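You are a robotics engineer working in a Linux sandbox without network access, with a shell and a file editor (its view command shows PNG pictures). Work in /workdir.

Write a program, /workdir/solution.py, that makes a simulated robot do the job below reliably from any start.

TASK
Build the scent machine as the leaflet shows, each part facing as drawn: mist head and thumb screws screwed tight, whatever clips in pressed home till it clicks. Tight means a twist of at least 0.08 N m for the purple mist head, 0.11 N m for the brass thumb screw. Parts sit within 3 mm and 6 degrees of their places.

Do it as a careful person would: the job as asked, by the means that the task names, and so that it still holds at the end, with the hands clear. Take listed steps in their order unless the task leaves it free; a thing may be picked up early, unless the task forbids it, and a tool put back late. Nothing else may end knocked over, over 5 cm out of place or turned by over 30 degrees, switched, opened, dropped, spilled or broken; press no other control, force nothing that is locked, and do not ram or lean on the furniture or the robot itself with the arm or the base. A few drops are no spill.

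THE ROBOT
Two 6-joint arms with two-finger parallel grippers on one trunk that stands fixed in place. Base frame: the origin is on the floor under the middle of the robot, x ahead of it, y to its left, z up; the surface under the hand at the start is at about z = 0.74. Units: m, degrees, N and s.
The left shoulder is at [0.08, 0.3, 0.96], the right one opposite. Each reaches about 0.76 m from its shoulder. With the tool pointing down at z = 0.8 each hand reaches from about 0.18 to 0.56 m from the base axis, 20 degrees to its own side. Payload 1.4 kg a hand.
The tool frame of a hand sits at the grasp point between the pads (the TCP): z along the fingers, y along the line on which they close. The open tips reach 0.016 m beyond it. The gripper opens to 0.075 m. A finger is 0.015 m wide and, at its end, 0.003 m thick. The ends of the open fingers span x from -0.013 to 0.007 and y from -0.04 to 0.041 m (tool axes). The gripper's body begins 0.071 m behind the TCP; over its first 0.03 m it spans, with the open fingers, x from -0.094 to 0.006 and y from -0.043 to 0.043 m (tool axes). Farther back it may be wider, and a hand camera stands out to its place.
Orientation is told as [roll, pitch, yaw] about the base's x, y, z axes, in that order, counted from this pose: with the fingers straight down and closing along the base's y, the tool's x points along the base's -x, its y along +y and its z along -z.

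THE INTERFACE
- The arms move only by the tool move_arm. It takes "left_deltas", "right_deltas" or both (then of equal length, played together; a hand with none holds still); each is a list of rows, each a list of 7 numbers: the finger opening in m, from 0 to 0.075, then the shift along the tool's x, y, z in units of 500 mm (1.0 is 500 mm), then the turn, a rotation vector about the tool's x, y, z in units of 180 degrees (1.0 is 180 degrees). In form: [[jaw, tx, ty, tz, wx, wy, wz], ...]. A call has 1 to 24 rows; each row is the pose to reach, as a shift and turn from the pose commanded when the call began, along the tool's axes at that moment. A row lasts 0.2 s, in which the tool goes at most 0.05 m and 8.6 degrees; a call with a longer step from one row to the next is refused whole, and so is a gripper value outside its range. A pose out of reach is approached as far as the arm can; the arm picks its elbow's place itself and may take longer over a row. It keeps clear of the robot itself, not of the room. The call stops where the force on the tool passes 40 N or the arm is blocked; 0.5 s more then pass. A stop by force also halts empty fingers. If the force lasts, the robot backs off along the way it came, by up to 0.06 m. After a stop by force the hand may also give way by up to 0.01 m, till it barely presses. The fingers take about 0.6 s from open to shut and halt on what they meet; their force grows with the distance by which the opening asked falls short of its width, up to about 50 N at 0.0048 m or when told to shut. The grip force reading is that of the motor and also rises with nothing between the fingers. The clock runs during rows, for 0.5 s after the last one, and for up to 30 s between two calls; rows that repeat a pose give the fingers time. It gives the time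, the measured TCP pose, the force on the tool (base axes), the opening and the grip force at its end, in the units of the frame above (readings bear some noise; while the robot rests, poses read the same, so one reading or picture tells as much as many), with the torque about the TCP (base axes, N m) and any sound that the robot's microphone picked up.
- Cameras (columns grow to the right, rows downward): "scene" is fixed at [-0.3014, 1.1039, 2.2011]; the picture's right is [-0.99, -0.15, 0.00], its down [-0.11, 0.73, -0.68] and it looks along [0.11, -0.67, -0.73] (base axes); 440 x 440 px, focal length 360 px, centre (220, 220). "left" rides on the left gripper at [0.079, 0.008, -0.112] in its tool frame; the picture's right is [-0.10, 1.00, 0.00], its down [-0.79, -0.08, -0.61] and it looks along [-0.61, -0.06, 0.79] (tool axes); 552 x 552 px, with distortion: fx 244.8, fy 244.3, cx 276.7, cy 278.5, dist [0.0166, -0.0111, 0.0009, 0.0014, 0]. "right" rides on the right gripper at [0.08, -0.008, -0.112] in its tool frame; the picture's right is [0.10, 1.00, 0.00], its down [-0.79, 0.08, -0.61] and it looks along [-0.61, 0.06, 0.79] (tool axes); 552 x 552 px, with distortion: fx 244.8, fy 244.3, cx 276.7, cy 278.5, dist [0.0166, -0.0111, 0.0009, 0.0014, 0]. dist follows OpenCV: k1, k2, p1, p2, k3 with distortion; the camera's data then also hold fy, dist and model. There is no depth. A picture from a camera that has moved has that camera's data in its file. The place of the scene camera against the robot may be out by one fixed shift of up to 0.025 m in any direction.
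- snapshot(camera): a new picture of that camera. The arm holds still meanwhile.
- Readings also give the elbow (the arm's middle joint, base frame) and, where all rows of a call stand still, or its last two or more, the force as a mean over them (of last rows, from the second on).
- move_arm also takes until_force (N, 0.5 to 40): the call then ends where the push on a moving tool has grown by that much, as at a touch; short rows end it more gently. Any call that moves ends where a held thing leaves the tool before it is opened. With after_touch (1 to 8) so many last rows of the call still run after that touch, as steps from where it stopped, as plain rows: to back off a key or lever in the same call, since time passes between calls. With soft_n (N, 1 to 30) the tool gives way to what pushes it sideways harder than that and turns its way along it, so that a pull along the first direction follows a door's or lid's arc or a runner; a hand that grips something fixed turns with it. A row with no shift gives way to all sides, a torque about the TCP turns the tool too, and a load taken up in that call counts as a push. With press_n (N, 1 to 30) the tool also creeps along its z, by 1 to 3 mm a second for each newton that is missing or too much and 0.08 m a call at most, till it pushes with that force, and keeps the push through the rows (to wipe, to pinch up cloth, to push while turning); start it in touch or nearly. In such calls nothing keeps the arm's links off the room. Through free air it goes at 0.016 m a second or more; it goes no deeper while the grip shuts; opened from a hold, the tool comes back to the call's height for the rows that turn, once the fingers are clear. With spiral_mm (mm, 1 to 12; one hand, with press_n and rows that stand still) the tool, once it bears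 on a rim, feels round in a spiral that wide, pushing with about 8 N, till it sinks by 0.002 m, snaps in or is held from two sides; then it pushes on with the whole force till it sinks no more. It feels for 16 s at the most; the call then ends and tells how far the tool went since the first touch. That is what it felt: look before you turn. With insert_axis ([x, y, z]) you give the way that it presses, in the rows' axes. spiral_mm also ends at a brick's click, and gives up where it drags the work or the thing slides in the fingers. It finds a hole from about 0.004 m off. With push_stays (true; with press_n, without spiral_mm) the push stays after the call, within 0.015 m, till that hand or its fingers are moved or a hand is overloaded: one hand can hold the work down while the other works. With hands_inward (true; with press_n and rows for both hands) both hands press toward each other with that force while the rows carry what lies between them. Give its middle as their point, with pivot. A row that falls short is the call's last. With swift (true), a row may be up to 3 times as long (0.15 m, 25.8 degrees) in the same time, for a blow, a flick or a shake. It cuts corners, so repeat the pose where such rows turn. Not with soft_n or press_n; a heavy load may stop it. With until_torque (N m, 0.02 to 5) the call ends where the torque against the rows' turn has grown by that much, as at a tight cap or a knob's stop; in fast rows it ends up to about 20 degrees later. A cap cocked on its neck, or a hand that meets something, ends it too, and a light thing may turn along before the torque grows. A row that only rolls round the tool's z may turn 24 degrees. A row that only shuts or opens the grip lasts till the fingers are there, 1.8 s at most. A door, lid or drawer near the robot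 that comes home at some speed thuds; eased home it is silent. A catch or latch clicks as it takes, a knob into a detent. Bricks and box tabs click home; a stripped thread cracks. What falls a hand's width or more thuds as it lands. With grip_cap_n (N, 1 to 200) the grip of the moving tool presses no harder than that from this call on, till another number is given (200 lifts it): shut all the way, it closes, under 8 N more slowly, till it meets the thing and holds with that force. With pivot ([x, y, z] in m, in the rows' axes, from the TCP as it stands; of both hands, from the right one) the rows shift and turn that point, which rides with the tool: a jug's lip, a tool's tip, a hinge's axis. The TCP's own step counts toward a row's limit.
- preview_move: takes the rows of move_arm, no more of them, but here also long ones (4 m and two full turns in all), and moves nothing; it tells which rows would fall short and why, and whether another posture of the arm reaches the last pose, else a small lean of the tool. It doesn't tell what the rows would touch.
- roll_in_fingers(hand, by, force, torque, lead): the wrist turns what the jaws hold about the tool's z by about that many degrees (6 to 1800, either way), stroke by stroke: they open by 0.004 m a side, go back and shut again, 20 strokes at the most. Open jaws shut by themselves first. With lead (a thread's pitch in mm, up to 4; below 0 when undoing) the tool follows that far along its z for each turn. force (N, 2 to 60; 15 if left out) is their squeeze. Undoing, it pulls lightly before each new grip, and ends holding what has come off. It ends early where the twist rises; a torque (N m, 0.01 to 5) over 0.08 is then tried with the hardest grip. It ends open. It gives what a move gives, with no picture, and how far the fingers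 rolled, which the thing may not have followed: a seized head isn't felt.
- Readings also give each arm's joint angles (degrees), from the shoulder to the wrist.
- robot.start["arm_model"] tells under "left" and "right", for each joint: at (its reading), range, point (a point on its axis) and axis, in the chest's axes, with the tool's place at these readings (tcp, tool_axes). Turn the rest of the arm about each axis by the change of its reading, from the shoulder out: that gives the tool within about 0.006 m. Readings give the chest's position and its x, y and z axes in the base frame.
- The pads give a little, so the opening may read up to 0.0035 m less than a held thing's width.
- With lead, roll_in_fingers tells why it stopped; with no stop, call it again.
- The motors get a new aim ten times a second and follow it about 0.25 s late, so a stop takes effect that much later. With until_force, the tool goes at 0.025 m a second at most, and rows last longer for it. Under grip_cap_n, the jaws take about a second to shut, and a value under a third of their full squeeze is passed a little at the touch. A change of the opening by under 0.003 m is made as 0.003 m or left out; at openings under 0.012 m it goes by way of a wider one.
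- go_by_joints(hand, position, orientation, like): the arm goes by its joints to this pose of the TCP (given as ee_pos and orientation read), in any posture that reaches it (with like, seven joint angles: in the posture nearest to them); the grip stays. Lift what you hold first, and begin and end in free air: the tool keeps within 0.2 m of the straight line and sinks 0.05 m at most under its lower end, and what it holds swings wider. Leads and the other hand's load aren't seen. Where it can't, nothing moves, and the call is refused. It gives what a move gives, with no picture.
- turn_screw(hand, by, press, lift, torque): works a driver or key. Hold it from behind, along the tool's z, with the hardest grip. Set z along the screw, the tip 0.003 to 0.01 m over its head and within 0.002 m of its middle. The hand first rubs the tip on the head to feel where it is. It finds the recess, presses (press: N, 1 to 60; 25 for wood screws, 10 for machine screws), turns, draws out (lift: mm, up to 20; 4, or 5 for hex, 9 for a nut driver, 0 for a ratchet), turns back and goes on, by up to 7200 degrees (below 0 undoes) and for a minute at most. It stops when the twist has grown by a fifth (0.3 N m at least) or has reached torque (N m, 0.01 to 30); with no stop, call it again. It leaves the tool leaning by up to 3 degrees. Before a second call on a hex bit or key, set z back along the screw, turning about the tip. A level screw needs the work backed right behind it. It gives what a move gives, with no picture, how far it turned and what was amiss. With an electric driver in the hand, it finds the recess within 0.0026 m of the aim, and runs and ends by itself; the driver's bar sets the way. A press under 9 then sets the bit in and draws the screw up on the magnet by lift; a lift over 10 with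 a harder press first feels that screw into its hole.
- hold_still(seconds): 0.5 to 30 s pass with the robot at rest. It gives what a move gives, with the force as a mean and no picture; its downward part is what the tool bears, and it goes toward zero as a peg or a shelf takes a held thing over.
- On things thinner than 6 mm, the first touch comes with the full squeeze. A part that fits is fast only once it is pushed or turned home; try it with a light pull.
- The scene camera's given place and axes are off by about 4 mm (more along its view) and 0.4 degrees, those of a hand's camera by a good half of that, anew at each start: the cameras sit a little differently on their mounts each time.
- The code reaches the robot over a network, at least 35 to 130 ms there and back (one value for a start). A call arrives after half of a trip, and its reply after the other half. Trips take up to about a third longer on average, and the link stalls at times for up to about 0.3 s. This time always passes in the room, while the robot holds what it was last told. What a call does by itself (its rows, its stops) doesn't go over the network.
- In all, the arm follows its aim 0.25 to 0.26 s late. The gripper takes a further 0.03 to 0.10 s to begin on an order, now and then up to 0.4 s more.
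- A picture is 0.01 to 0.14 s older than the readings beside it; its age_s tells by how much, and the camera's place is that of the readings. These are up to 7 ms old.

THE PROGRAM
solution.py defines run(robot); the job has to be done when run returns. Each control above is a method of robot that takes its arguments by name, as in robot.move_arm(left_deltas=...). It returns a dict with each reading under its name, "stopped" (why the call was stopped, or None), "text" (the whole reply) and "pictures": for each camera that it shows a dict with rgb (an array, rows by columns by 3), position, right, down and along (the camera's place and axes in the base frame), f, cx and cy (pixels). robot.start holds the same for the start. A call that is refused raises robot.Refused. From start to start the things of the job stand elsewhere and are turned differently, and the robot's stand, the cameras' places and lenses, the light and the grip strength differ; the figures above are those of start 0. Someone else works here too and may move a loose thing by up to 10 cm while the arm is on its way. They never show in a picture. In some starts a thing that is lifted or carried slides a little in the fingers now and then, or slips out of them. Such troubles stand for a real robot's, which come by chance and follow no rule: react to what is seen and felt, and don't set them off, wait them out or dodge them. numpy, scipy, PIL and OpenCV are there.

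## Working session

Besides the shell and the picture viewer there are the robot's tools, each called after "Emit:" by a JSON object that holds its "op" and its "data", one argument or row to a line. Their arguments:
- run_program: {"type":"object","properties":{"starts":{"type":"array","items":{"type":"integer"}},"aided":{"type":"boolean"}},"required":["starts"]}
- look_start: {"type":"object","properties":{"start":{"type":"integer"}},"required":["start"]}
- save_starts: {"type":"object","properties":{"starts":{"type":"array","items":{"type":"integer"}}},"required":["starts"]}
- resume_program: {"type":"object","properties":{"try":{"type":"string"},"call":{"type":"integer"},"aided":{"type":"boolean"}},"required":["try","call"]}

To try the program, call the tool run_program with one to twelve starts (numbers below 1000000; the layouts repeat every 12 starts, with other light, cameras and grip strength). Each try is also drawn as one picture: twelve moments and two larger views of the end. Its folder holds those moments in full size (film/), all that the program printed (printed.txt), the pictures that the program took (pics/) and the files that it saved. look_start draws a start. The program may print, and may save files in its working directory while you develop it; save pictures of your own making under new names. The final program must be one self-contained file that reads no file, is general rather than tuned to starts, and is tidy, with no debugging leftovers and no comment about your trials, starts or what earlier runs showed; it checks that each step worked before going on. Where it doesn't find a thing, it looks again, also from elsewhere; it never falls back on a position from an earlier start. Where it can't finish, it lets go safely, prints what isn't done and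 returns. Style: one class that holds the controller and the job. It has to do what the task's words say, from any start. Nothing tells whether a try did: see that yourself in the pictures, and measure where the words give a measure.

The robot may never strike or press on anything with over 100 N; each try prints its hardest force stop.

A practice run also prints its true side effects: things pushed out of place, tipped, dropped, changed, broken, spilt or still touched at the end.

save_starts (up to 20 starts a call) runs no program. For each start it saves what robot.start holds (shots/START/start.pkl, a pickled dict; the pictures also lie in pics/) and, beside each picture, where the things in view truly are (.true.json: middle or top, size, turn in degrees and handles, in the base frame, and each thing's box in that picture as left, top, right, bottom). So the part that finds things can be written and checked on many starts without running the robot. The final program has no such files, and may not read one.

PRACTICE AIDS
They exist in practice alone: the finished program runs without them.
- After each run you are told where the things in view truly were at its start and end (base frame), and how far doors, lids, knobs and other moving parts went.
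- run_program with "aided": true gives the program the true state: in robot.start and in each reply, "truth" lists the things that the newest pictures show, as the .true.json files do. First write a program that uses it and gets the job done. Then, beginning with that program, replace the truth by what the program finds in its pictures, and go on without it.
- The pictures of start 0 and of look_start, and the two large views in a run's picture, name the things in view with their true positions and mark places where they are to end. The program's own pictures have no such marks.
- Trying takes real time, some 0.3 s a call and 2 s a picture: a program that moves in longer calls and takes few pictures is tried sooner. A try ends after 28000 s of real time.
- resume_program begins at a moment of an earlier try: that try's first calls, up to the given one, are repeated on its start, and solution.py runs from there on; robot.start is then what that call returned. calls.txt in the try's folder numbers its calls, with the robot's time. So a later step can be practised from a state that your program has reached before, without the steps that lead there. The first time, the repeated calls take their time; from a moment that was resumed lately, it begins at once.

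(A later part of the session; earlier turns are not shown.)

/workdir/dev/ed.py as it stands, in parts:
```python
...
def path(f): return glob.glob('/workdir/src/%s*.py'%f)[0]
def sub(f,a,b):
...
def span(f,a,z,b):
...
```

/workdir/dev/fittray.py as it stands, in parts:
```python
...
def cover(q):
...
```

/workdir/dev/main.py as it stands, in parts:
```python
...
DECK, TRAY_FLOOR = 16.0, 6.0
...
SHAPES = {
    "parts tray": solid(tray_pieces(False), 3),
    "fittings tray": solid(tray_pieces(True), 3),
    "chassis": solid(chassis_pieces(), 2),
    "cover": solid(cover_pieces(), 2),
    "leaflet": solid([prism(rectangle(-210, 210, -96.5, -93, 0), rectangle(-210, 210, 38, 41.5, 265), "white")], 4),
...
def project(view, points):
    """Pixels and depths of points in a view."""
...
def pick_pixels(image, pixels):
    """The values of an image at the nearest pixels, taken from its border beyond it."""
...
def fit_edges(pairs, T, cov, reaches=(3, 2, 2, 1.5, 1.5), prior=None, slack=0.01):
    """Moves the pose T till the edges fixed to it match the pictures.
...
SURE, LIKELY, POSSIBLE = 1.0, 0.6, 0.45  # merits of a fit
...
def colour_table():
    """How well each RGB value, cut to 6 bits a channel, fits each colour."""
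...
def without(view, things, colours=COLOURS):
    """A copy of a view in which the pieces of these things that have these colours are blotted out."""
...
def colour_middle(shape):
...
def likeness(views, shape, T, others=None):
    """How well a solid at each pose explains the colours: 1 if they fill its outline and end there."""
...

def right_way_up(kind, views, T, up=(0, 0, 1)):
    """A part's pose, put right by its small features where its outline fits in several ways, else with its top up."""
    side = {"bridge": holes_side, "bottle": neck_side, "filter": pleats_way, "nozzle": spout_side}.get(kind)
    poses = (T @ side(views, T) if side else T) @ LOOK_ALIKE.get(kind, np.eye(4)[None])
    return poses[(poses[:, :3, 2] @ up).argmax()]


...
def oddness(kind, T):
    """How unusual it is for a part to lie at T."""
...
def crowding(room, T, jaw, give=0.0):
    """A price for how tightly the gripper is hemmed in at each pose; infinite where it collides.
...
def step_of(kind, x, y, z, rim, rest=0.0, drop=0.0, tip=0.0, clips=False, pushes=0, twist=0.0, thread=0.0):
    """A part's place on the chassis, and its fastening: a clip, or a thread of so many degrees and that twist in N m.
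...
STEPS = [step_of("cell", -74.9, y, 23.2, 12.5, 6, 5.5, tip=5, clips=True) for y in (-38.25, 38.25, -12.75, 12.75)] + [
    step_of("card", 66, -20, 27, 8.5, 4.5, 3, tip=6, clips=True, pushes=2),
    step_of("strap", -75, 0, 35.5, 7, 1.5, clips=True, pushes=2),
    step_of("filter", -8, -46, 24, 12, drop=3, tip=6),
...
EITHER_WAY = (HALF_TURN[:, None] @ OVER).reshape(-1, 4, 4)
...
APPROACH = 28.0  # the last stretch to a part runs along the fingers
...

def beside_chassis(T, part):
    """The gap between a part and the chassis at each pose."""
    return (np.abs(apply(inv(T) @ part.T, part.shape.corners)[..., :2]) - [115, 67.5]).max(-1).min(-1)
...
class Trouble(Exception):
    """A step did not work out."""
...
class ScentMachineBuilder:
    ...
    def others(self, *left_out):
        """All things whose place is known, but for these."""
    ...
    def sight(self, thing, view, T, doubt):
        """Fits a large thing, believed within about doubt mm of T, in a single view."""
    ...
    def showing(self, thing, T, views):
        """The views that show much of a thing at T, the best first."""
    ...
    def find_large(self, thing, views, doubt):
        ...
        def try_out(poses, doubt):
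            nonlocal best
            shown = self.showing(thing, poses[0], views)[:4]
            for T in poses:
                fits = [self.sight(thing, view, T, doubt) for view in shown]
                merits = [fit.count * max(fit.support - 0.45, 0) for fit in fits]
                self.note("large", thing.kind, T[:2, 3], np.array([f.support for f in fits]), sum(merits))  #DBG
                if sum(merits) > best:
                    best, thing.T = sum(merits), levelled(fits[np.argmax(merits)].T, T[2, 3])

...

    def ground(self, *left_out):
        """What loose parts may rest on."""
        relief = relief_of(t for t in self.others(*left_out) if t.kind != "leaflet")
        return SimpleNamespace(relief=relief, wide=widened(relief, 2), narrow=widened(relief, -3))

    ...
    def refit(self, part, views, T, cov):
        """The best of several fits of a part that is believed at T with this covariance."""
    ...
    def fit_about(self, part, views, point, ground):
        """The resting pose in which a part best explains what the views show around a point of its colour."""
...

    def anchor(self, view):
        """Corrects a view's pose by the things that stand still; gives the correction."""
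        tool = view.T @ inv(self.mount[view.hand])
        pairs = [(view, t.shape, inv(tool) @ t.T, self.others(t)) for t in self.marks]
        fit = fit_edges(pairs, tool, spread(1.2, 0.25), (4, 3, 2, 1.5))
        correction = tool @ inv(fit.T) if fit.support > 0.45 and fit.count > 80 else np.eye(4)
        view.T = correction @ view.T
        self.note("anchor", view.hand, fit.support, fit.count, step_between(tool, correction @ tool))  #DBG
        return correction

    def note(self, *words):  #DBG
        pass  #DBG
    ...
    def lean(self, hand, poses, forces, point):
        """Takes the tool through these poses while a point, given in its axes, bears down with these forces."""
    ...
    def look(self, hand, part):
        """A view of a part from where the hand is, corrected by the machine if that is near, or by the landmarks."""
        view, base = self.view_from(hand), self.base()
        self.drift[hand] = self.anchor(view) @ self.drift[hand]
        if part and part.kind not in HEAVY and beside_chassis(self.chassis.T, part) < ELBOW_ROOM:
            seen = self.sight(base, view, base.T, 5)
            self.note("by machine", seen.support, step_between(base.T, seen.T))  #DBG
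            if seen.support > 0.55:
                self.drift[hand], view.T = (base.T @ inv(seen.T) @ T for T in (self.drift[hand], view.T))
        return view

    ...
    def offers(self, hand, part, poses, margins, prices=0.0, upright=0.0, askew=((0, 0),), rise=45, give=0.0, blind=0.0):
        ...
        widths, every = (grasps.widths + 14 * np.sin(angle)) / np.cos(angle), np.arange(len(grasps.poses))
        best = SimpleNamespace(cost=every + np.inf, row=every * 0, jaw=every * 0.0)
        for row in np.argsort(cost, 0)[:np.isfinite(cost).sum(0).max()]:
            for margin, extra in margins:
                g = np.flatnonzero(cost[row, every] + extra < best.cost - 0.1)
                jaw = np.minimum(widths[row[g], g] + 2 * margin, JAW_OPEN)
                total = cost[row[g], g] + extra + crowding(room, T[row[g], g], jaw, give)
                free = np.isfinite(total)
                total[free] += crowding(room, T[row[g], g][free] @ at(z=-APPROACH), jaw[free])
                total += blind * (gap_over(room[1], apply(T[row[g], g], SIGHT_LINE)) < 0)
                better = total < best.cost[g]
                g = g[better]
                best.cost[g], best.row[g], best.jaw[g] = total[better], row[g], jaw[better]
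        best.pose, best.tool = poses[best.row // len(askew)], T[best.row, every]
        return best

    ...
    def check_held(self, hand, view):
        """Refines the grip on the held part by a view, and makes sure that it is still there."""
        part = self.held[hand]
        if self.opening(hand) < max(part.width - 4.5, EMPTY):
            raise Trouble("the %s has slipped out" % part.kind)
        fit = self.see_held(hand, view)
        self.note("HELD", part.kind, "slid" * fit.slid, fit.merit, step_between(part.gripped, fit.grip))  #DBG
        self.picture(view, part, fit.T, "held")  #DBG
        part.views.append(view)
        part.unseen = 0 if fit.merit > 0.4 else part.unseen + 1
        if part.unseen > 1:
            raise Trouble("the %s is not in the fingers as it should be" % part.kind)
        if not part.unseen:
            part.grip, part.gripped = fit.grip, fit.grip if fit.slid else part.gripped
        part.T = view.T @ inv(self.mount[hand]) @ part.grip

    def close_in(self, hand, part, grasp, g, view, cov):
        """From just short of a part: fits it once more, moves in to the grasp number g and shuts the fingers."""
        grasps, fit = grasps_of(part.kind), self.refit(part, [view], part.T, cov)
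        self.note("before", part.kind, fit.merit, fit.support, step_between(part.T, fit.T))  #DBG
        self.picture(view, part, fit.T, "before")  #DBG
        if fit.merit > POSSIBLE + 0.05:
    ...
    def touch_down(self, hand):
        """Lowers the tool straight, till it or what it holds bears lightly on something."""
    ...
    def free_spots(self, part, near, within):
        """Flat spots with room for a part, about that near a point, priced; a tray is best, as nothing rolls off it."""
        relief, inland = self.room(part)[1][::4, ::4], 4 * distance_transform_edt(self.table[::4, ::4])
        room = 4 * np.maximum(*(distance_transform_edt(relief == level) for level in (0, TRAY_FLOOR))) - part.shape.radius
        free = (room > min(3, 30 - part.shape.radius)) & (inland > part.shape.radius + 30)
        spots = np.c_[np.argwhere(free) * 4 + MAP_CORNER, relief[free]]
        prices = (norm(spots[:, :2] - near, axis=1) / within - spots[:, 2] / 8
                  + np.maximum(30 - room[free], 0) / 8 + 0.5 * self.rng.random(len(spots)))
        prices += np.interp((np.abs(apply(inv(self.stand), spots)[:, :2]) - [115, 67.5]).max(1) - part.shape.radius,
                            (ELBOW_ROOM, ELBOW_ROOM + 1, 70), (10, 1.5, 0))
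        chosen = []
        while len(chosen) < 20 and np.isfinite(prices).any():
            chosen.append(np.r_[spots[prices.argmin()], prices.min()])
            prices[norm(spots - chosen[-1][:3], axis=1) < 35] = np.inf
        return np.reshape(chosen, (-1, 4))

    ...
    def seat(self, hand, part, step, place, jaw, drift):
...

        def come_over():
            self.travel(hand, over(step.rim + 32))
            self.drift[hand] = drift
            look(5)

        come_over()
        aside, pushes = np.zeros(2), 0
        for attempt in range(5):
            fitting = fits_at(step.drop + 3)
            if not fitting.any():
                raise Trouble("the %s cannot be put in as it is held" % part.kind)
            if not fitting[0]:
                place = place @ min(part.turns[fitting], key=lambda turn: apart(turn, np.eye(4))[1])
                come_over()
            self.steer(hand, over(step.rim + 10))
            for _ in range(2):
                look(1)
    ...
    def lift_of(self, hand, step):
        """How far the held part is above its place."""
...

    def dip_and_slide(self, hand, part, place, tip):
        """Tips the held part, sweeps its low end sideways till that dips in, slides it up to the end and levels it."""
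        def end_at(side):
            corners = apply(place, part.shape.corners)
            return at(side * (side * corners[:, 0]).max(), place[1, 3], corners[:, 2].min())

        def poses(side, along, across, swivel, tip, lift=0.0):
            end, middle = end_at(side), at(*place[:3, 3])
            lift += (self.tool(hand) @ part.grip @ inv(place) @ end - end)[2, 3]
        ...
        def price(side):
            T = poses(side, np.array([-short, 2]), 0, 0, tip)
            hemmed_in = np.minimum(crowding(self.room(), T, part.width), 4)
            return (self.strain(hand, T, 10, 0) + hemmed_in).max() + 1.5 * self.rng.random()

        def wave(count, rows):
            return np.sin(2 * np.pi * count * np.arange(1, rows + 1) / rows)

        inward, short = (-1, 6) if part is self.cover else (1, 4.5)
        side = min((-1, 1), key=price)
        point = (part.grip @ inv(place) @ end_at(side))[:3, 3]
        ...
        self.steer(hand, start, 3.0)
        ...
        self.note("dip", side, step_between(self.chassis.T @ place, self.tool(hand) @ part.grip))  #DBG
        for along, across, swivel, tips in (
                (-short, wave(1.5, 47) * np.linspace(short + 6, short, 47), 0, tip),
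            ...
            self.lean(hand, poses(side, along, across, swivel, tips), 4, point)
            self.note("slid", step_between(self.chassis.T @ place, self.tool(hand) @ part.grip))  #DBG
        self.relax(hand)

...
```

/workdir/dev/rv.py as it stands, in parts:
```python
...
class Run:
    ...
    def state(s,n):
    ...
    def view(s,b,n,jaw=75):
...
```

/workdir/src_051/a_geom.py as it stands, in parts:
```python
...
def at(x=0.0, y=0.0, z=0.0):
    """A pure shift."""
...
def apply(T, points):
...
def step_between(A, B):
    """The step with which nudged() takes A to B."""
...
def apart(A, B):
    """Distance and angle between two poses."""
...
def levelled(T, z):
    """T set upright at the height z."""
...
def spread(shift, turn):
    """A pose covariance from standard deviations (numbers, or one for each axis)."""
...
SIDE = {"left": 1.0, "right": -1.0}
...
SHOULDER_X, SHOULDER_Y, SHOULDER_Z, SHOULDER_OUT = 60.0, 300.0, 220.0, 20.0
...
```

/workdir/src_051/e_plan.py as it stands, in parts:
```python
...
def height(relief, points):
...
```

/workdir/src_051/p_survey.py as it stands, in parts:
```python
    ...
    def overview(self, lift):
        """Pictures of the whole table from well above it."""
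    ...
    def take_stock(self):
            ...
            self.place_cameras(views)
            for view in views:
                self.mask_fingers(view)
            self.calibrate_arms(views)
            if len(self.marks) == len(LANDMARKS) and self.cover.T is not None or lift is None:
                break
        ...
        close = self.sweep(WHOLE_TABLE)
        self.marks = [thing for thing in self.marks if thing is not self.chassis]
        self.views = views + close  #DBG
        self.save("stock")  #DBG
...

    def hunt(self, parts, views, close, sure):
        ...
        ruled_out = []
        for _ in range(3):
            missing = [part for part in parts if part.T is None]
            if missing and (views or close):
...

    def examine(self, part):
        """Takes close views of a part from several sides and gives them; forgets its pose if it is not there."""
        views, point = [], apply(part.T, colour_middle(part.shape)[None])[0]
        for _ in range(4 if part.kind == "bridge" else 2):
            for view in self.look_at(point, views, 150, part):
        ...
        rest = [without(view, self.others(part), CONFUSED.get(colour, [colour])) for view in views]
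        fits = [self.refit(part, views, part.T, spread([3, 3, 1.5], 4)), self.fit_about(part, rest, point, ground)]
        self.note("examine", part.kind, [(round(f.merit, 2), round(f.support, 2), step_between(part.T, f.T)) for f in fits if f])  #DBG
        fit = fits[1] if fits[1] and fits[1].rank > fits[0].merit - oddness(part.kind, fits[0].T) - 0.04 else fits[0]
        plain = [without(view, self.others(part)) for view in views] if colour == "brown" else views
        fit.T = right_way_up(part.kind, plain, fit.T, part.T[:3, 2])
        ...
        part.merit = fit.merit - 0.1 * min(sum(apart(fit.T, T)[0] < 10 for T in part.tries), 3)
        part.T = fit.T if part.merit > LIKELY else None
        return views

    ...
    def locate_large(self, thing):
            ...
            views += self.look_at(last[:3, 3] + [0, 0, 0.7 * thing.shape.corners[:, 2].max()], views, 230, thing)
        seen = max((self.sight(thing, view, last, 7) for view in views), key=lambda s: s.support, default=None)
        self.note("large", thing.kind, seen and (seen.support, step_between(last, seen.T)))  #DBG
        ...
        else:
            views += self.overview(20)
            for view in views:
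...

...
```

View /workdir/pics/m.png

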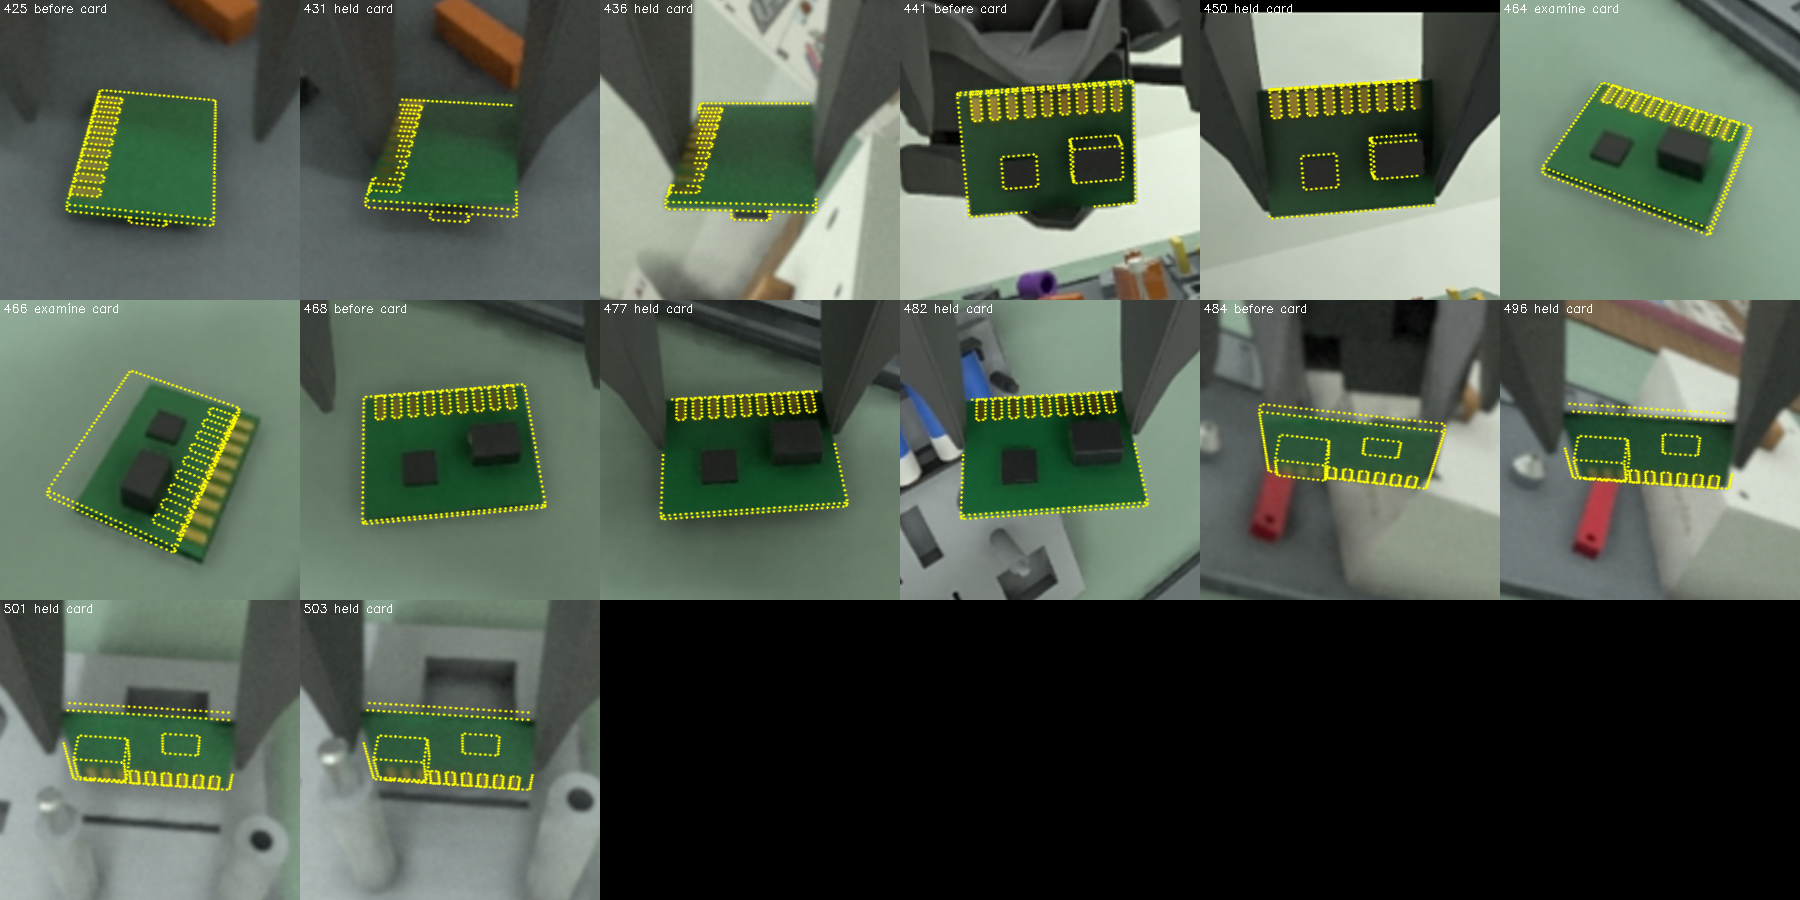

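```bash
cd /workdir/dev; cat > /tmp/c1.py <<'E'
import sys;sys.path.insert(0,'/workdir/dev')
from rv import *
R=Run('051_start81')
for ns,pt in (((464,466),(446,420,8)),((652,654),None)):
    b,step=R.state(ns[0]);part=[p for p in b.parts if p.kind=='card'][0]
    V=[R.view(b,n) for n in ns]
    for v in V:b.anchor(v)
    if pt is None:
        # where the two optical rays through green meet
        g=np.stack(np.mgrid[500:700:4,-300:100:4,8:9],-1)[:,:,0].astype(float)
        sc=sum(cv2.GaussianBlur(colour_table()[pick_pixels(v.codes,project(v,g)[0]),COLOUR_INDEX['green']],(0,0),4) for v in V);pt=g.reshape(-1,3)[sc.argmax()]
    pt=np.array(pt,float);part.T=None;ground=b.ground(part);print(pt,height(ground.relief,pt))
    rest=[without(v,b.others(part),['green']) for v in V]
    for k in range(4):
        f=b.fit_about(part,rest,pt+b.rng.normal(size=3)*4,ground)
        print(ns,round(f.merit,2),round(f.support,2),round(f.likeness,2),f.T[:3,3],'chips up',-f.T[2,1].round(2),'variants',likeness(V,part.shape,f.T@EITHER_WAY))
E
python3 /tmp/c1.py; grep -n "def unrest" -A22 ../src/e_plan.py; grep -n "def oddness" -A10 ../src/e_plan.py
```

```text
[446. 420.   8.] 0
(464, 466) 1.34 0.92 0.69 [452.09 417.45   2.14] chips up 1.0 variants [0.69 0.52 0.61 0.36]
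(464, 466) 1.33 0.92 0.68 [452.05 417.51   2.21] chips up 1.0 variants [0.68 0.53 0.6  0.35]
(464, 466) 1.34 0.93 0.68 [452.05 417.36   2.29] chips up 1.0 variants [0.68 0.52 0.61 0.35]
(464, 466) 1.34 0.93 0.69 [452.06 417.47   2.17] chips up 1.0 variants [0.69 0.52 0.6  0.35]
[ 576. -300.    8.] 6
(652, 654) 1.16 0.81 0.61 [ 574.72 -299.21    9.39] chips up 1.0 variants [0.61 0.31 0.53 0.31]
(652, 654) 1.16 0.81 0.61 [ 574.74 -299.22    9.29] chips up 1.0 variants [0.61 0.32 0.53 0.31]
(652, 654) 1.16 0.81 0.61 [ 574.72 -299.2     9.4 ] chips up 1.0 variants [0.61 0.31 0.53 0.31]
(652, 654) 1.16 0.81 0.61 [ 574.69 -299.21    9.41] chips up 1.0 variants [0.61 0.31 0.54 0.3 ]
49:def unrest(ground, kind, T):
50-    """By how much a part at each pose would hover over the ground or stick in it."""
51-    points = apply(T, hull_points(kind))
52-    return np.maximum(gap_over(ground.wide, points) - 1.5, 0) + np.maximum(-gap_over(ground.narrow, points) - 1.5, 0)
53-
54-
55-def oddness(kind, T):
56-    """How unusual it is for a part to lie at T."""
57-    up = T[2, :3]
58-    square = [np.abs(SYMMETRY[kind][:, :3, :3] @ turn[2, :3] - up).max(1).min() < 0.1 for turn in RESTING[kind]]
59-    tumbled = 0.1 - 0.07 * any(square) + (kind in ("bottle", "pump", "nozzle")) * (0.1 + 0.3 * (up[2] < -0.5))
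60-    return tumbled * (not square[0]) + 0.25 * (T[2, 3] > 70)
61-
62-
63-@lru_cache
64-def hand_skin():
65-    """Points on the shut gripper, near its tips and farther back; a fourth number tells which finger each is on."""
66-    tips, shanks = finger_pieces(0, 3), finger_pieces(0)
67-    near = skin(tips, 3.5)
68-    far = skin([piece for piece in shanks if piece.corners[..., 2].max() < -8], 9)
69-    body = skin(HAND_BODY, 16)
70-    return (np.c_[near, np.where(near[:, 1] < 0, -1, 1)],
71-            np.r_[np.c_[far, np.sign(far[:, 1])], np.c_[body, np.zeros(len(body))]])
55:def oddness(kind, T):
56-    """How unusual it is for a part to lie at T."""
57-    up = T[2, :3]
58-    square = [np.abs(SYMMETRY[kind][:, :3, :3] @ turn[2, :3] - up).max(1).min() < 0.1 for turn in RESTING[kind]]
59-    tumbled = 0.1 - 0.07 * any(square) + (kind in ("bottle", "pump", "nozzle")) * (0.1 + 0.3 * (up[2] < -0.5))
60-    return tumbled * (not square[0]) + 0.25 * (T[2, 3] > 70)
61-
62-
63-@lru_cache
64-def hand_skin():
65-    """Points on the shut gripper, near its tips and farther back; a fourth number tells which finger each is on."""
```

```bash
cd /workdir; sed -n 1,48p src/e_plan.py; sed -n 72,122p src/e_plan.py; cat dev/ed.py
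```

```text
# ---------------------------------------------------------------- room for the gripper

MAP_CORNER, MAP_SIZE = np.array([150.0, -800.0]), (900, 1600)  # one cell a millimetre
BATCH = 400  # so many poses are tested at a time


def relief_of(things):
    """The height of the highest thing over each spot of the table."""
    relief = np.zeros(MAP_SIZE, "u1")
    for thing in things:
        layer, slices = np.zeros_like(relief), []
        for piece in thing.shape.pieces:
            rings = apply(thing.T, piece.corners)
            if np.ptp(rings[..., 2], axis=1).max() > 2 or norm(np.ptp(rings.mean(1), axis=0)[:2]) > 2:
                rings = np.linspace(rings, np.roll(rings, 1, 1), 12)
                rings = np.linspace(rings[:, 0], rings[:, 1], 24)
            corners = rings.reshape(-1, 3)
            top = corners[:, 2].max()
            for z in top - 2 * np.unique((top - corners[:, 2]) // 2):
                slices.append((z, z - piece.depth, corners[corners[:, 2] > z - 2.01, :2]))
        for _, z, corners in sorted(slices, key=lambda s: s[0]):
            outline = cv2.convexHull(np.round(8 * (corners - MAP_CORNER)[:, ::-1]).astype("i4"))
            cv2.fillConvexPoly(layer, outline, int(np.clip(round(z), 0, 255)), shift=3)
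        relief = np.maximum(relief, layer)
    return relief


def widened(relief, radius):
    """A relief whose heights reach that much farther sideways, or less far if the radius is below 0."""
    kernel = cv2.getStructuringElement(cv2.MORPH_ELLIPSE, (2 * abs(radius) + 1,) * 2)
    return (cv2.dilate if radius > 0 else cv2.erode)(relief, kernel)


def height(relief, points):
    k = np.clip(points[..., :2] - MAP_CORNER + 0.5, 0, np.subtract(MAP_SIZE, 1)).astype(np.intp)
    return relief[k[..., 0], k[..., 1]]


def gap_over(relief, points):
    """How far the lowest of each set of points stays above a relief."""
    return (points[..., 2] - height(relief, points)).min(-1)


@lru_cache
def hull_points(kind):
    return skin(SHAPES[kind].pieces, min(SHAPES[kind].radius / 3.5, 14))




def hand_points(jaw, every=1):
    """The two sets of points on the gripper, for an opening or for each of several."""
    half = np.asarray(jaw, float)[..., None, None] / 2
    return [points[::every, :3] + points[::every, 3:] * half * [0, 1, 0] for points in hand_skin()]


def crowding(room, T, jaw, give=0.0):
    """A price for how tightly the gripper is hemmed in at each pose; infinite where it collides.

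    give: by how much the fingertips may be aimed into what lies under them, as the arm is soft.
    """
    price, jaw = np.full(len(T), np.inf), np.broadcast_to(jaw, len(T))
    if len(T) > BATCH:
        return np.concatenate([crowding(room, T[k:k + BATCH], jaw[k:k + BATCH], give) for k in range(0, len(T), BATCH)])
    left = np.flatnonzero(gap_over(room[1], apply(T, hand_points(jaw, 9)[0])) > -give)
    near, far = (apply(T[left], points) for points in hand_points(jaw[left]))
    for fine, coarse, gap, cost in ((1, 5, 0.5 - give, 3), (1, 5, 0.5, 1.5), (3, 8, 0.5, 0.5), (6, 12, 0.5, 0)):
        free = (gap_over(room[fine], near) >= gap) & (gap_over(room[coarse], far) >= coarse / 2)
        left, near, far = left[free], near[free], far[free]
        price[left] = cost
    return price


def hands_apart(relative, jaw, other_jaw):
    """The gap between a gripper and another one at each of these poses relative to it."""
    points = apply(relative, np.concatenate(hand_points(other_jaw, 3), -2))
    folded = points.copy()
    folded[..., 1] = np.abs(points[..., 1]) - np.asarray(jaw)[..., None] / 2
    depth = depth_in(ONE_FINGER, folded) + np.clip(-0.15 * (points[..., 2] + 10), 0, 8)
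    return -np.maximum(depth, depth_in(BODY, points) + 10).max(-1)


def stepped(A, B, shift, turn):
    """Poses along the straight way from A to B, at most that far and that many degrees apart."""
    distance, angle = apart(A, B)
    count = int(max(distance / shift, angle / turn)) + 1
    return nudged(A, np.outer(np.arange(1, count + 1) / count, step_between(A, B)))


def thinned(path, shift, turn):
    """As few poses of a dense path as keep the steps within these limits."""
    distance, angle = apart(path[:-1], path[1:])
    progress = np.r_[0, np.cumsum(np.maximum(distance / shift, angle / turn))]
    marks = np.linspace(0, progress[-1], int(progress[-1]) + 2)[1:]
    k = np.clip(np.searchsorted(progress, marks), 1, len(path) - 1)
    share = (marks - progress[k - 1]) / np.maximum(progress[k] - progress[k - 1], 1e-9)
    return nudged(path[k - 1], share[:, None] * step_between(path[k - 1], path[k]))


"""sub(file, old, new): exact unique replacement in src/; span(file, start, end, new): replaces from start up to (not including) end"""
import glob
def path(f): return glob.glob('/workdir/src/%s*.py'%f)[0]
def sub(f,a,b):
    s=open(path(f)).read();assert s.count(a)==1,(f,s.count(a),a[:70]);open(path(f),'w').write(s.replace(a,b))
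def span(f,a,z,b):
    s=open(path(f)).read();assert s.count(a)==1,(f,s.count(a),a[:70]);i=s.index(a);j=s.index(z,i+1) if z else len(s);open(path(f),'w').write(s[:i]+b+s[j:])
```

```bash
cd /workdir/dev; cat > /tmp/e1.py <<'E'
from ed import *
# card and pockets
sub('f','tip=6, clips=True, pushes=2),\n    step_of("strap"','tip=6, clips=True, pushes=9),\n    step_of("strap"')
sub('r','for attempt in range(5):\n            fitting','for attempt in range(max(5, step.pushes)):\n            fitting')
span('r','        for _ in range(3):\n            before = self.lift_of','    def dip_and_slide','''        low += min(0.4 * (step.rim - low), 4.5)
        for _ in range(3):
            before = self.lift_of(hand, step)
            self.dip_and_slide(hand, part, place, step.tip)
            self.touch_down(hand)
            lift = self.lift_of(hand, step)
            if self.clicks or lift < low or lift > before - 5:
                break
        return self.clicks or lift < low

''')
sub('r','inward, short = (-1, 6) if part is self.cover else (1, 4.5)','inward, short, far = (-1, 6, 9) if part is self.cover else (1, 4.5, 14)  # the tool trails by much of that')
span('r','        for along, across, swivel, tips in (','            self.note("slid"','''        for along, across, swivel, tips, force in (
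                (-short, wave(1.5, 71) * np.linspace(short + 6, short, 71), 0, tip, 4),
                (np.linspace(-short, far, 23), 3 * wave(3, 23), 1.5 * wave(2, 23), tip, 3),
                (np.linspace(far, far - 5, 23), 3 * wave(3, 23), 1.5 * wave(2, 23), np.linspace(tip, 0, 23), 3)):
            self.lean(hand, poses(side, along, across, swivel, tips), force, point)
''')
sub('d','''def right_way_up(''','''def chips_side(views, T):
    """The half turn that brings the card's model at T to have its chips and contacts where the views show them."""
    return EITHER_WAY[np.argmax(likeness(views, SHAPES["card"], T @ EITHER_WAY) + [0.04, 0, 0, 0])]


def right_way_up(''')
sub('d','''    side = {"bridge": holes_side, "bottle": neck_side, "filter": pleats_way, "nozzle": spout_side}.get(kind)
''','''    side = dict(bridge=holes_side, bottle=neck_side, filter=pleats_way, nozzle=spout_side, card=chips_side).get(kind)
''')
sub('q','''        part.T = view.T @ inv(self.mount[hand]) @ part.grip

    def close_in''','''        part.T = view.T @ inv(self.mount[hand]) @ part.grip
        if part.kind == "card": self.note("sides", likeness([view], part.shape, part.T @ EITHER_WAY))  #DBG
        if part.kind == "card" and all(chips_side([v], v.T @ inv(self.mount[hand]) @ part.grip).trace() < 3 for v in part.views):
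            part.grip = part.gripped = part.grip @ chips_side([view], part.T)
            raise Trouble("the card is held the wrong way round")

    def close_in''')
# examine
span('p','        fits = [self.refit(part, views, part.T, spread([3, 3, 1.5], 4))','        plain = [without','''        fit = self.refit(part, views, part.T, spread([3, 3, 1.5], 4))
        fit.rank = fit.merit - oddness(part.kind, fit.T) - 0.04
        self.note("examine", part.kind, fit.merit, fit.support, step_between(part.T, fit.T))  #DBG
        for again in (False, True):
            if not again or POSSIBLE < fit.merit < SURE + 0.1:
                anew = self.fit_about(part, rest, apply(fit.T, middle)[0] if again else point, ground)
                self.note("  anew", anew and (round(anew.merit, 2), round(anew.support, 2), step_between(part.T, anew.T)))  #DBG
                fit = anew if anew and anew.rank > fit.rank else fit
''')
sub('p','''        views, point = [], apply(part.T, colour_middle(part.shape)[None])[0]
''','''        middle = colour_middle(part.shape)[None]
        views, point = [], apply(part.T, middle)[0]
''')
sub('p','''        part.T = fit.T if part.merit > LIKELY else None
''','''        twin = any(other.kind == part.kind and apart(other.T, fit.T)[0] < 10 for other in self.others(part))
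        part.T = fit.T if part.merit > LIKELY and not twin else None
''')
# closing sweep
sub('q','''                total[free] += crowding(room, T[row[g], g][free] @ at(z=-APPROACH), jaw[free])
''','''                total[free] += crowding(room, T[row[g], g][free] @ at(z=-APPROACH), jaw[free])
                total[free] += 0.01 * crowding(room, T[row[g], g][free], widths[row[g], g][free] + 3, give + 1)
''')
# spots within easy reach
sub('q','''        chosen = []
        while len''','''        prices += np.maximum(norm(np.abs(spots[:, :2]) - [SHOULDER_X, SHOULDER_Y], axis=1) - 420, 0) / 25
        chosen = []
        while len''')
# trays
sub('n','''            for T in poses:
                fits = [self.sight(thing, view, T, doubt) for view in shown]
''','''            for T in poses:
                if thing.kind == "parts tray" and self.cover.T is not None and on_front_half(T, self.cover):
                    continue
                fits = [self.sight(thing, view, T, doubt) for view in shown]
''')
sub('f','''def beside_chassis(''','''def on_tray(T, thing):
    return (np.abs((inv(T) @ thing.T)[:2, 3]) < [130, 140]).all()


def on_front_half(T, thing):
    return on_tray(T, thing) and (inv(T) @ thing.T)[1, 3] < 30


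def beside_chassis(''')
sub('n','''    def ground(self, *left_out):''','''    def follow(self, thing, views, doubt):
        """Sets a large thing's pose by the view that shows it best; tells whether one shows it well."""
        seen = max((self.sight(thing, view, thing.T, doubt) for view in views), key=lambda s: s.support, default=None)
        self.note("follow", thing.kind, seen and (seen.support, seen.count, step_between(thing.T, seen.T)))  #DBG
        if seen and seen.support > 0.55:
            thing.T = levelled(seen.T, thing.T[2, 3])
        return seen and seen.support > 0.55

    def follow_tray(self, view):
        """Notes if a view shows that the nearest tray has been pushed, and all that lies on it with it."""
        tray = min(self.marks, key=lambda thing: apart(thing.T, view.T)[0], default=self.chassis)
        seen = tray is not self.chassis and self.sight(tray, view, tray.T, 15)
        self.note("tray", tray.kind, seen and (seen.support, seen.count, step_between(tray.T, seen.T)))  #DBG
        if seen and seen.support > 0.6 and seen.count > 300 and np.max(apart(tray.T, seen.T) / np.array([5, 2])) > 1:
            riders = [thing for thing in self.others(tray) if thing.place is None and on_tray(tray.T, thing)]
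            self.note("TRAY MOVED", [t.kind for t in riders])  #DBG
            motion = levelled(seen.T, 0) @ inv(tray.T)
            for thing in (tray, *riders):
                thing.T = motion @ thing.T

    def ground(self, *left_out):''')
span('n','    def anchor(self, view):','    def note(self','''    def anchor(self, view):
        """Corrects a view's pose, and its arm's, by the things that stand still; tells whether they fit the view."""
        tool = view.T @ inv(self.mount[view.hand])
        pairs = [(view, t.shape, inv(tool) @ t.T, self.others(t)) for t in self.marks]
        fit = fit_edges(pairs, tool, spread(1.2, 0.25), (4, 3, 2, 1.5))
        self.note("anchor", view.hand, fit.support, fit.count, step_between(tool, tool @ inv(fit.T) @ tool))  #DBG
        if fit.support > 0.45 and fit.count > 80:
            self.drift[view.hand], view.T = (tool @ inv(fit.T) @ T for T in (self.drift[view.hand], view.T))
        return fit.support > 0.45 or fit.count < 300

''')
sub('n','''        for view in views:
            self.anchor(view)
''','''        for view in views:
            self.anchor(view)
        self.drift = {hand: np.eye(4) for hand in SIDE}
''')
sub('o','''        self.drift[hand] = self.anchor(view) @ self.drift[hand]
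''','''        if not self.anchor(view):
            self.follow_tray(view)
''')
sub('p','''        self.marks = [thing for thing in self.marks if thing is not self.chassis]
''','''        self.follow(self.cover, self.showing(self.cover, self.cover.T, views + close)[:5], 6)
        self.marks = [thing for thing in self.marks if thing is not self.chassis]
''')
span('p','        seen = max((self.sight(thing, view, last, 7)','            views += self.overview(20)','''        if not self.follow(thing, views, 7):
''')
E
python3 /tmp/e1.py; python3 build.py; grep -n "def levelled" -A8 ../src/a_geom.py; grep -n "def apart" -A8 ../src/a_geom.py; grep -n "EITHER_WAY =" ../src/*.py; sed -n '/def locate_large/,/def register/p' ../src/p_survey.py
```

```text
73:def levelled(T, z):
74-    """T set upright at the height z."""
75-    return at(T[0, 3], T[1, 3], z) @ about("z", np.degrees(np.arctan2(T[1, 0], T[0, 0])))
76-
77-
78-def spread(shift, turn):
79-    """A pose covariance from standard deviations (numbers, or one for each axis)."""
80-    return np.diag(np.r_[np.ones(3) * shift, np.ones(3) * turn] ** 2)
81-
58:def apart(A, B):
59-    """Distance and angle between two poses."""
60-    step = step_between(A, B)
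61-    return norm(step[..., :3], axis=-1), norm(step[..., 3:], axis=-1)
62-
63-
64-def unit(v):
65-    return v / (norm(v, axis=-1, keepdims=True) + 1e-12)
66-
../src/f_grasp.py:34:EITHER_WAY = (HALF_TURN[:, None] @ OVER).reshape(-1, 4, 4)
    def locate_large(self, thing):
        """Makes sure where the chassis or the cover is, and searches the table for it if it has been moved."""
        last, views = thing.T, []
        for _ in range(2):
            views += self.look_at(last[:3, 3] + [0, 0, 0.7 * thing.shape.corners[:, 2].max()], views, 230, thing)
        seen = max((self.sight(thing, view, last, 7) for view in views), key=lambda s: s.support, default=None)
        self.note("large", thing.kind, seen and (seen.support, step_between(last, seen.T)))  #DBG
        if seen and seen.support > 0.55:
            thing.T = seen.T
        else:
            views += self.overview(20)
            for view in views:
                self.mask_fingers(view)
            if thing.place is not None:
                self.move_machine(None)
            if not self.find_large(thing, views, 10):
                thing.T = last
        if thing.place is not None:
            self.move_machine(levelled(thing.T @ inv(thing.place), 0))
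        self.machine_known |= thing is self.base()

    def register(self, hand, doubt=1.0):Traceback (most recent call last):
  File "/tmp/e1.py", line 1, in <module>
    from ed import *
ModuleNotFoundError: No module named 'ed'
```

```bash
cd /workdir/dev; sed -i 's/            thing.T = levelled(seen.T, thing.T\[2, 3\])/            thing.T = seen.T/; s/^        self.marks = \[thing for thing in self.marks if thing is not self.chassis\]\n//' /tmp/e1.py; python3 - <<'E'
s=open('/tmp/e1.py').read()
s=s.replace("views + close)[:5], 6)\n","views + close)[:5], 6)\n        self.cover.T = levelled(self.cover.T, TRAY_FLOOR)\n")
open('/tmp/e1.py','w').write(s)
E
PYTHONPATH=. python3 /tmp/e1.py; python3 build.py; sed -n '/def examine/,/def locate(/p' ../src/p_survey.py; cat t_plan.py | head -40; grep -n "anchor" *.py | grep -v main.py
```

```text
    def examine(self, part):
        """Takes close views of a part from several sides and gives them; forgets its pose if it is not there."""
        middle = colour_middle(part.shape)[None]
        views, point = [], apply(part.T, middle)[0]
        for _ in range(4 if part.kind == "bridge" else 2):
            for view in self.look_at(point, views, 150, part):
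                view.point = point
                views.append(view)
        if not views:
            part.T = None
            return views
        colour, ground = main_colour(part.shape), self.ground(part)
        rest = [without(view, self.others(part), CONFUSED.get(colour, [colour])) for view in views]
        fit = self.refit(part, views, part.T, spread([3, 3, 1.5], 4))
        fit.rank = fit.merit - oddness(part.kind, fit.T) - 0.04
        self.note("examine", part.kind, fit.merit, fit.support, step_between(part.T, fit.T))  #DBG
        for again in (False, True):
            if not again or POSSIBLE < fit.merit < SURE + 0.1:
                anew = self.fit_about(part, rest, apply(fit.T, middle)[0] if again else point, ground)
                self.note("  anew", anew and (round(anew.merit, 2), round(anew.support, 2), step_between(part.T, anew.T)))  #DBG
                fit = anew if anew and anew.rank > fit.rank else fit
        plain = [without(view, self.others(part)) for view in views] if colour == "brown" else views
        fit.T = right_way_up(part.kind, plain, fit.T, part.T[:3, 2])
        for view in views: self.picture(view, part, fit.T, "examine")  #DBG
        part.merit = fit.merit - 0.1 * min(sum(apart(fit.T, T)[0] < 10 for T in part.tries), 3)
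        twin = any(other.kind == part.kind and apart(other.T, fit.T)[0] < 10 for other in self.others(part))
        part.T = fit.T if part.merit > LIKELY and not twin else None
        return views

    def locate(self, part):
"""offline: plans the whole job on the found poses of each layout"""
from t_find import *
def found(n,again=False):
    b=stock(n);f=f'found{n}.pkl'
    if again or not os.path.exists(f):
        b.search(b.parts,b.views,[]);print(n,report(b));pickle.dump([p.T for p in b.parts],open(f,'wb'))
    for p,T in zip(b.parts,pickle.load(open(f,'rb'))):p.T=T
    b.chassis.place=np.eye(4);b.stand=np.eye(4);b.held=dict.fromkeys(SIDE);b.drift={h:np.eye(4) for h in SIDE};b.rng=np.random.default_rng(0);b.cover.tries=[]
    for t in (*b.large.values(),*b.parts):t.turns=SYMMETRY.get(t.kind)
    return b
def down(b,p,o,h=None,g=None):
    if h is None:
        here=b.ways_to_take(p,True);pr=grasps_of(p.kind).prices;h=min(SIDE,key=lambda h:(pr+here[h].cost).min());g=(pr+here[h].cost).argmin()
    p.grip=inv(grasps_of(p.kind).poses[g]);p.width=grasps_of(p.kind).widths[g];p.home=p.T;b.held[h]=p
    T,c=b.resting_places(h,p);c=c+b.strain(h,T);k=np.argsort(c)[:3000];c=c[k]+crowding(b.room(),at(z=2)@T[k],min(p.width+10,75));b.held[h]=None
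    P=T[k[c.argmin()]]@p.grip
    if not np.isfinite(c.min()) or c.min()>7:o.append('[down %s %.1f %s]'%(p.kind,c.min(),P[:3,3].round()))
    return P
def plan_all(b):
    o=[];t=time.time();pl=b.plan_stand()
    if pl:
        aside=[p for p in b.others(*b.large.values()) if beside_chassis(pl.stand,p)<ELBOW_ROOM]
        o.append('stand %.0f %s aside %s'%(pl.cost,step_between(np.eye(4),pl.stand)[[0,1,5]].round(),[p.kind for p in aside]));b.stand=pl.stand
        for p in aside:
            p.T=down(b,p,o)
        b.move_machine(pl.stand)
    for step in STEPS:
        if os.environ.get('K'):b.note=(lambda *w:print(fmt(w))) if step.kind in os.environ['K'] else (lambda *w:None)
        L=[p for p in(*b.parts,b.cover) if p.kind==step.kind and p.place is None and p.T is not None]
        if not L:o.append(step.kind+' MISSING');continue
        p=max(L,key=lambda p:p.T[2,3])
        if p.kind in LOOK_ALIKE:
            P=p.T@LOOK_ALIKE[p.kind];p.T=P[P[:,2,2].argmax()]
            if p.T[2,2]>.9:p.turns=p.turns[p.turns[:,2,2]>.9]
            if p.kind in os.environ.get('FLIP',''):p.T=p.T@OVER[1]
        pl=b.plan_install(p,step,0)
        o.append('%s %.1f%s'%(step.kind[:4],pl.cost,'DOWN' if pl.passes is None else 'H'*len(pl.passes)))
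        if np.isfinite(pl.cost):
            P=down(b,p,o,pl.hand,pl.g)
            if pl.passes is None:p.T=P;pl=b.plan_install(p,step,0);o.append('-> %.1f%s'%(pl.cost,'DOWN' if pl.passes is None else 'H'*len(pl.passes)))
fitch4.py:18:        b.anchor(v,[t for t in b.others() if t.name in LANDMARKS]);T=t.T@at(2)
fitcover.py:11:    for v in b.views:b.anchor(v,[t for t in b.others() if t.name in LANDMARKS])
t_cal.py:26:    for v in b.views:T=v.T@inv(b.mount[v.hand]);E.append(step_between(T,b.anchor(v,[t for t in b.others() if t.name in LANDMARKS])@T))
t_cal.py:27:    print('  anchor rms',np.sqrt(np.mean(np.square(E),0)))
t_noz.py:11:            for v in V:b.anchor(v)
```

```bash
cd /workdir/dev; sed -n '40,60p' t_plan.py; sed -n 1,25p t_find.py; (python3 t_plan.py 0 1 2 3 4 5 > /tmp/p_new_a.txt 2>&1 & python3 t_plan.py 6 7 8 9 10 11 > /tmp/p_new_b.txt 2>&1; wait); cat /tmp/p_new_a.txt /tmp/p_new_b.txt | cut -c1-420
```

```text
            if pl.passes is None:p.T=P;pl=b.plan_install(p,step,0);o.append('-> %.1f%s'%(pl.cost,'DOWN' if pl.passes is None else 'H'*len(pl.passes)))
        p.place=step.place;p.T=b.chassis.T@step.place
    return ' '.join(o)+' (%.0fs)'%(time.time()-t)
if __name__=='__main__':
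    for n in sys.argv[1:]:
        if n!='again':print(n,plan_all(found(n,'again' in sys.argv)),flush=True)
from devrun import *
from off import crop,show
from truth import union
import glob
def stock(n):
    f=sorted(glob.glob(f'/workdir/runs/*_start{n}/ck_stock.pkl'))[-1]
    _,d=pickle.loads(zlib.decompress(open(f,'rb').read()))
    if 'things' in d:
        d['large']={k:d['things'][k] for k in("chassis","cover","fittings tray","parts tray","leaflet")};d['chassis'],d['cover']=d['large']['chassis'],d['large']['cover'];d['marks']=[]
        for v in d['views']:v.screens=()
    b=Dev.__new__(Dev);vars(b).update(d);b.last_room=(None,None);b.note=b.picture=lambda *w:None
    for t in b.large.values():t.shape=SHAPES[t.kind];vars(t).setdefault('place',None)
    b.parts=[thing_of(s.kind) for s in STEPS if s.kind!='cover']
    U=[x['truth'] for x in pickle.load(open(f'/workdir/runs/011_start{24+int(n)%12}/shots.pkl','rb'))]
    b.truth=union(U+[list((d.get('truth') or {}).values())])
    K=[k for k in('chassis','cover','fittings tray') if any(t[0]==k for t in b.truth)]
    A=np.array([[p for n,p,y,_ in b.truth if n==k][0][:2] for k in K]);B=np.array([b.large[k].T[:2,3] for k in K])
    A0,B0=A.mean(0),B.mean(0);a,c=A-A0,B-B0;R=about('z',np.degrees(np.arctan2((a[:,0]*c[:,1]-a[:,1]*c[:,0]).sum(),(a*c).sum())))[:2,:2]
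    b.truth=[(k,np.r_[R@(p[:2]-A0)+B0,p[2]],y,t) for k,p,y,t in b.truth]
    return b
def report(b):
    out=[]
    for p in b.parts:
        c=[(norm(x-(p.T[:3,3] if p.T is not None else 0)),t,x) for k,x,y,t in b.truth if k==p.kind]
        if p.T is None:out.append('%s MISSING %s'%(p.kind,c[0][2].round() if c else ''));continue
Traceback (most recent call last):
  File "/workdir/dev/t_plan.py", line 45, in <module>
    if n!='again':print(n,plan_all(found(n,'again' in sys.argv)),flush=True)
                                   ~~~~~^^^^^^^^^^^^^^^^^^^^^^^
  File "/workdir/dev/t_plan.py", line 4, in found
    b=stock(n);f=f'found{n}.pkl'
  File "/workdir/dev/t_find.py", line 6, in stock
    f=sorted(glob.glob(f'/workdir/runs/*_start{n}/ck_stock.pkl'))[-1]
      ~~~~~~~~~~~~~~~~~~~~~~~~~~~~~~~~~~~~~~~~~~~~~~~~~~~~~~~~~~~^^^^
IndexError: list index out of range
Traceback (most recent call last):
  File "/workdir/dev/t_plan.py", line 45, in <module>
    if n!='again':print(n,plan_all(found(n,'again' in sys.argv)),flush=True)
                                   ~~~~~^^^^^^^^^^^^^^^^^^^^^^^
  File "/workdir/dev/t_plan.py", line 4, in found
    b=stock(n);f=f'found{n}.pkl'
  File "/workdir/dev/t_find.py", line 6, in stock
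    f=sorted(glob.glob(f'/workdir/runs/*_start{n}/ck_stock.pkl'))[-1]
      ~~~~~~~~~~~~~~~~~~~~~~~~~~~~~~~~~~~~~~~~~~~~~~~~~~~~~~~~~~~^^^^
IndexError: list index out of range
```

```bash
cd /workdir/dev; ls found*.pkl | tr '\n' ' '; (python3 t_plan.py 75 77 79 81 82 83 > /tmp/p_new_a.txt 2>&1 & python3 t_plan.py 84 85 86 76 78 80 > /tmp/p_new_b.txt 2>&1; wait); cat /tmp/p_new_a.txt /tmp/p_new_b.txt | cut -c1-380
```

```text
found36.pkl found37.pkl found38.pkl found39.pkl found40.pkl found41.pkl found42.pkl found43.pkl found44.pkl found45.pkl found46.pkl found47.pkl found48.pkl found49.pkl found50.pkl found51.pkl found52.pkl found53.pkl 75 bottle e10 tilt 179/0 sup 0.38 like 0.43; wheel e11 tilt 1/0 sup 0.66 like 0.56; nozzle e5 tilt 3/0 sup 0.58 like 0.20
75 stand 15 [ 400. -100.  -90.] aside [] cell 4.1 cell 5.5 cell 3.1 cell 6.1H card 7.6HH stra 4.1 filt 0.0 fan 11.3H bott 5.4H [down bottle 10.8 [ 526. -329.   30.]] pump 3.2 tube 0.3 brid 3.2 mist 4.1 cove 2.0 scre 0.4 scre 0.4 whee 2.2 nozz 1.1 (39s)
77 
77 stand 51 [430. -70. -90.] aside ['cell'] cell 7.1 cell 6.7 cell 6.6H cell 1.5 card 9.5HH stra 4.1 filt 0.0 fan 1.4 bott 1.2 pump 4.2 tube 1.3 brid 0.7 mist 5.5H cove 2.5 scre 9.1 scre 3.2 whee 2.1 nozz 1.0 (32s)
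79 
79 stand 55 [440.  20. -90.] aside ['cell'] cell 6.1 cell 9.2 cell 3.2 cell 2.0 card 7.7H stra 4.1 filt 0.0 fan 2.8 bott 2.0 pump 3.1 tube 0.3 brid 1.8 mist 4.1 cove 2.5 scre 2.4 scre 4.5 whee 0.4 nozz 3.4 (30s)
81 
81 stand 36 [430. -80. -90.] aside [] cell 4.0 cell 6.0 cell 5.5 cell 6.2H card 24.3HH stra 4.4 filt 0.0 fan 3.4 bott 0.1 pump 3.2 tube 0.3 brid 0.7 mist 7.1H cove 2.7 scre 0.6 scre 0.4 whee 2.6 nozz 3.7DOWN -> 3.7DOWN (41s)
82 fan e1 tilt 1/0 sup 0.61 like 0.22
82 stand 19 [400. -90. -90.] aside [] cell 8.7 cell 8.9 cell 4.1 cell 2.5 card 8.8HH stra 4.1 filt 0.1 fan 0.6 bott 0.1 pump 0.6 tube 2.4 brid 1.2 mist 6.3H cove 2.5 scre 3.4 scre 0.4 whee 2.5 nozz 4.6DOWN -> 2.8DOWN (37s)
83 bottle e7 tilt 90/0 sup 0.60 like 0.79; nozzle e3 tilt 1/0 sup 0.61 like 0.37
83 stand 33 [430.  40. -90.] aside [] cell 4.0 cell 9.9 cell 2.1 cell 4.8 card 8.1HH stra 4.1 filt 0.5 fan 5.5H bott 4.4H pump 2.4 tube 0.3 brid 2.0 mist 5.2 cove 2.5 scre 2.7 scre 0.4 whee 1.0 nozz 1.4 (35s)
84 
84 stand 15 [ 390. -100.  -90.] aside [] cell 4.8 cell 7.1 cell 2.7 cell 4.6 card 7.9HH stra 4.9 filt 0.0 fan 0.9 bott 1.7 pump 2.5 tube 3.3 brid 0.7 mist 3.7 cove 2.5 scre 3.9 scre 0.4 whee 1.8 nozz 4.0DOWN -> 3.8DOWN (46s)
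85 card e8 tilt 95/71 sup 0.37 like 0.47
85 stand 45 [430. -80. -90.] aside ['cell'] cell 11.7H cell 5.4 cell 1.2 cell 4.1 card 8.1HH stra 4.4 filt 0.0 fan 0.6 bott 0.1 pump 0.6 tube 2.8 brid 0.7 mist 4.6 cove 2.5 scre 3.9 scre 0.4 whee 2.6 nozz 5.0DOWN -> 3.4DOWN (39s)
86 
86 stand 71 [450.  40. -90.] aside ['wheel'] cell 4.0 cell 5.6 cell 3.6 cell 6.8 card 6.1H stra 4.1 filt 0.3 fan 1.4 bott 1.2 pump 1.7 tube 9.9 brid 4.7H [down bridge 8.6 [ 436. -468.    7.]] mist 16.3HH cove 2.5 scre 5.7H scre 0.4 whee 0.4 nozz 2.0 (65s)
76 fan e2 tilt 47/47 sup 0.64 like 0.29
76 stand 26 [420. -90. -90.] aside [] cell 4.0 cell 6.5 cell 6.1H cell 7.9H card 8.1HH stra 4.1 filt 4.5 fan 4.6H bott 0.3 pump 3.2 tube 0.3 brid 5.9 mist 4.6 cove 2.7 scre 1.0 scre 18.3H whee 2.0 nozz 2.8DOWN -> 2.8DOWN (41s)
78 pump e1 tilt 2/0 sup 0.61 like 0.33
78 stand 48 [440. 110. -90.] aside ['strap'] [down strap 8.0 [514. 360.  11.]] cell 4.0 cell 6.7 cell 1.2 cell 4.3 card 6.3H stra 1.7 filt 0.8 fan 2.4 bott 1.9 pump 2.5 tube 1.1 brid 7.2 mist 4.6H cove 2.5 scre 5.2 scre 0.4 whee 2.6 nozz 5.2 (34s)
80 pump e3 tilt 2/0 sup 0.52 like 0.43
80 stand 35 [430.  90. -90.] aside [] cell 4.8 cell 6.1 cell 3.5 cell 6.7 card 6.2H stra 4.1 filt 0.5 fan 1.5 bott 1.2 pump 2.0 tube 0.6 brid 5.4 mist 5.2H cove 2.5 scre 3.9 scre 2.9 whee 0.9 nozz 0.4 (30s)
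```

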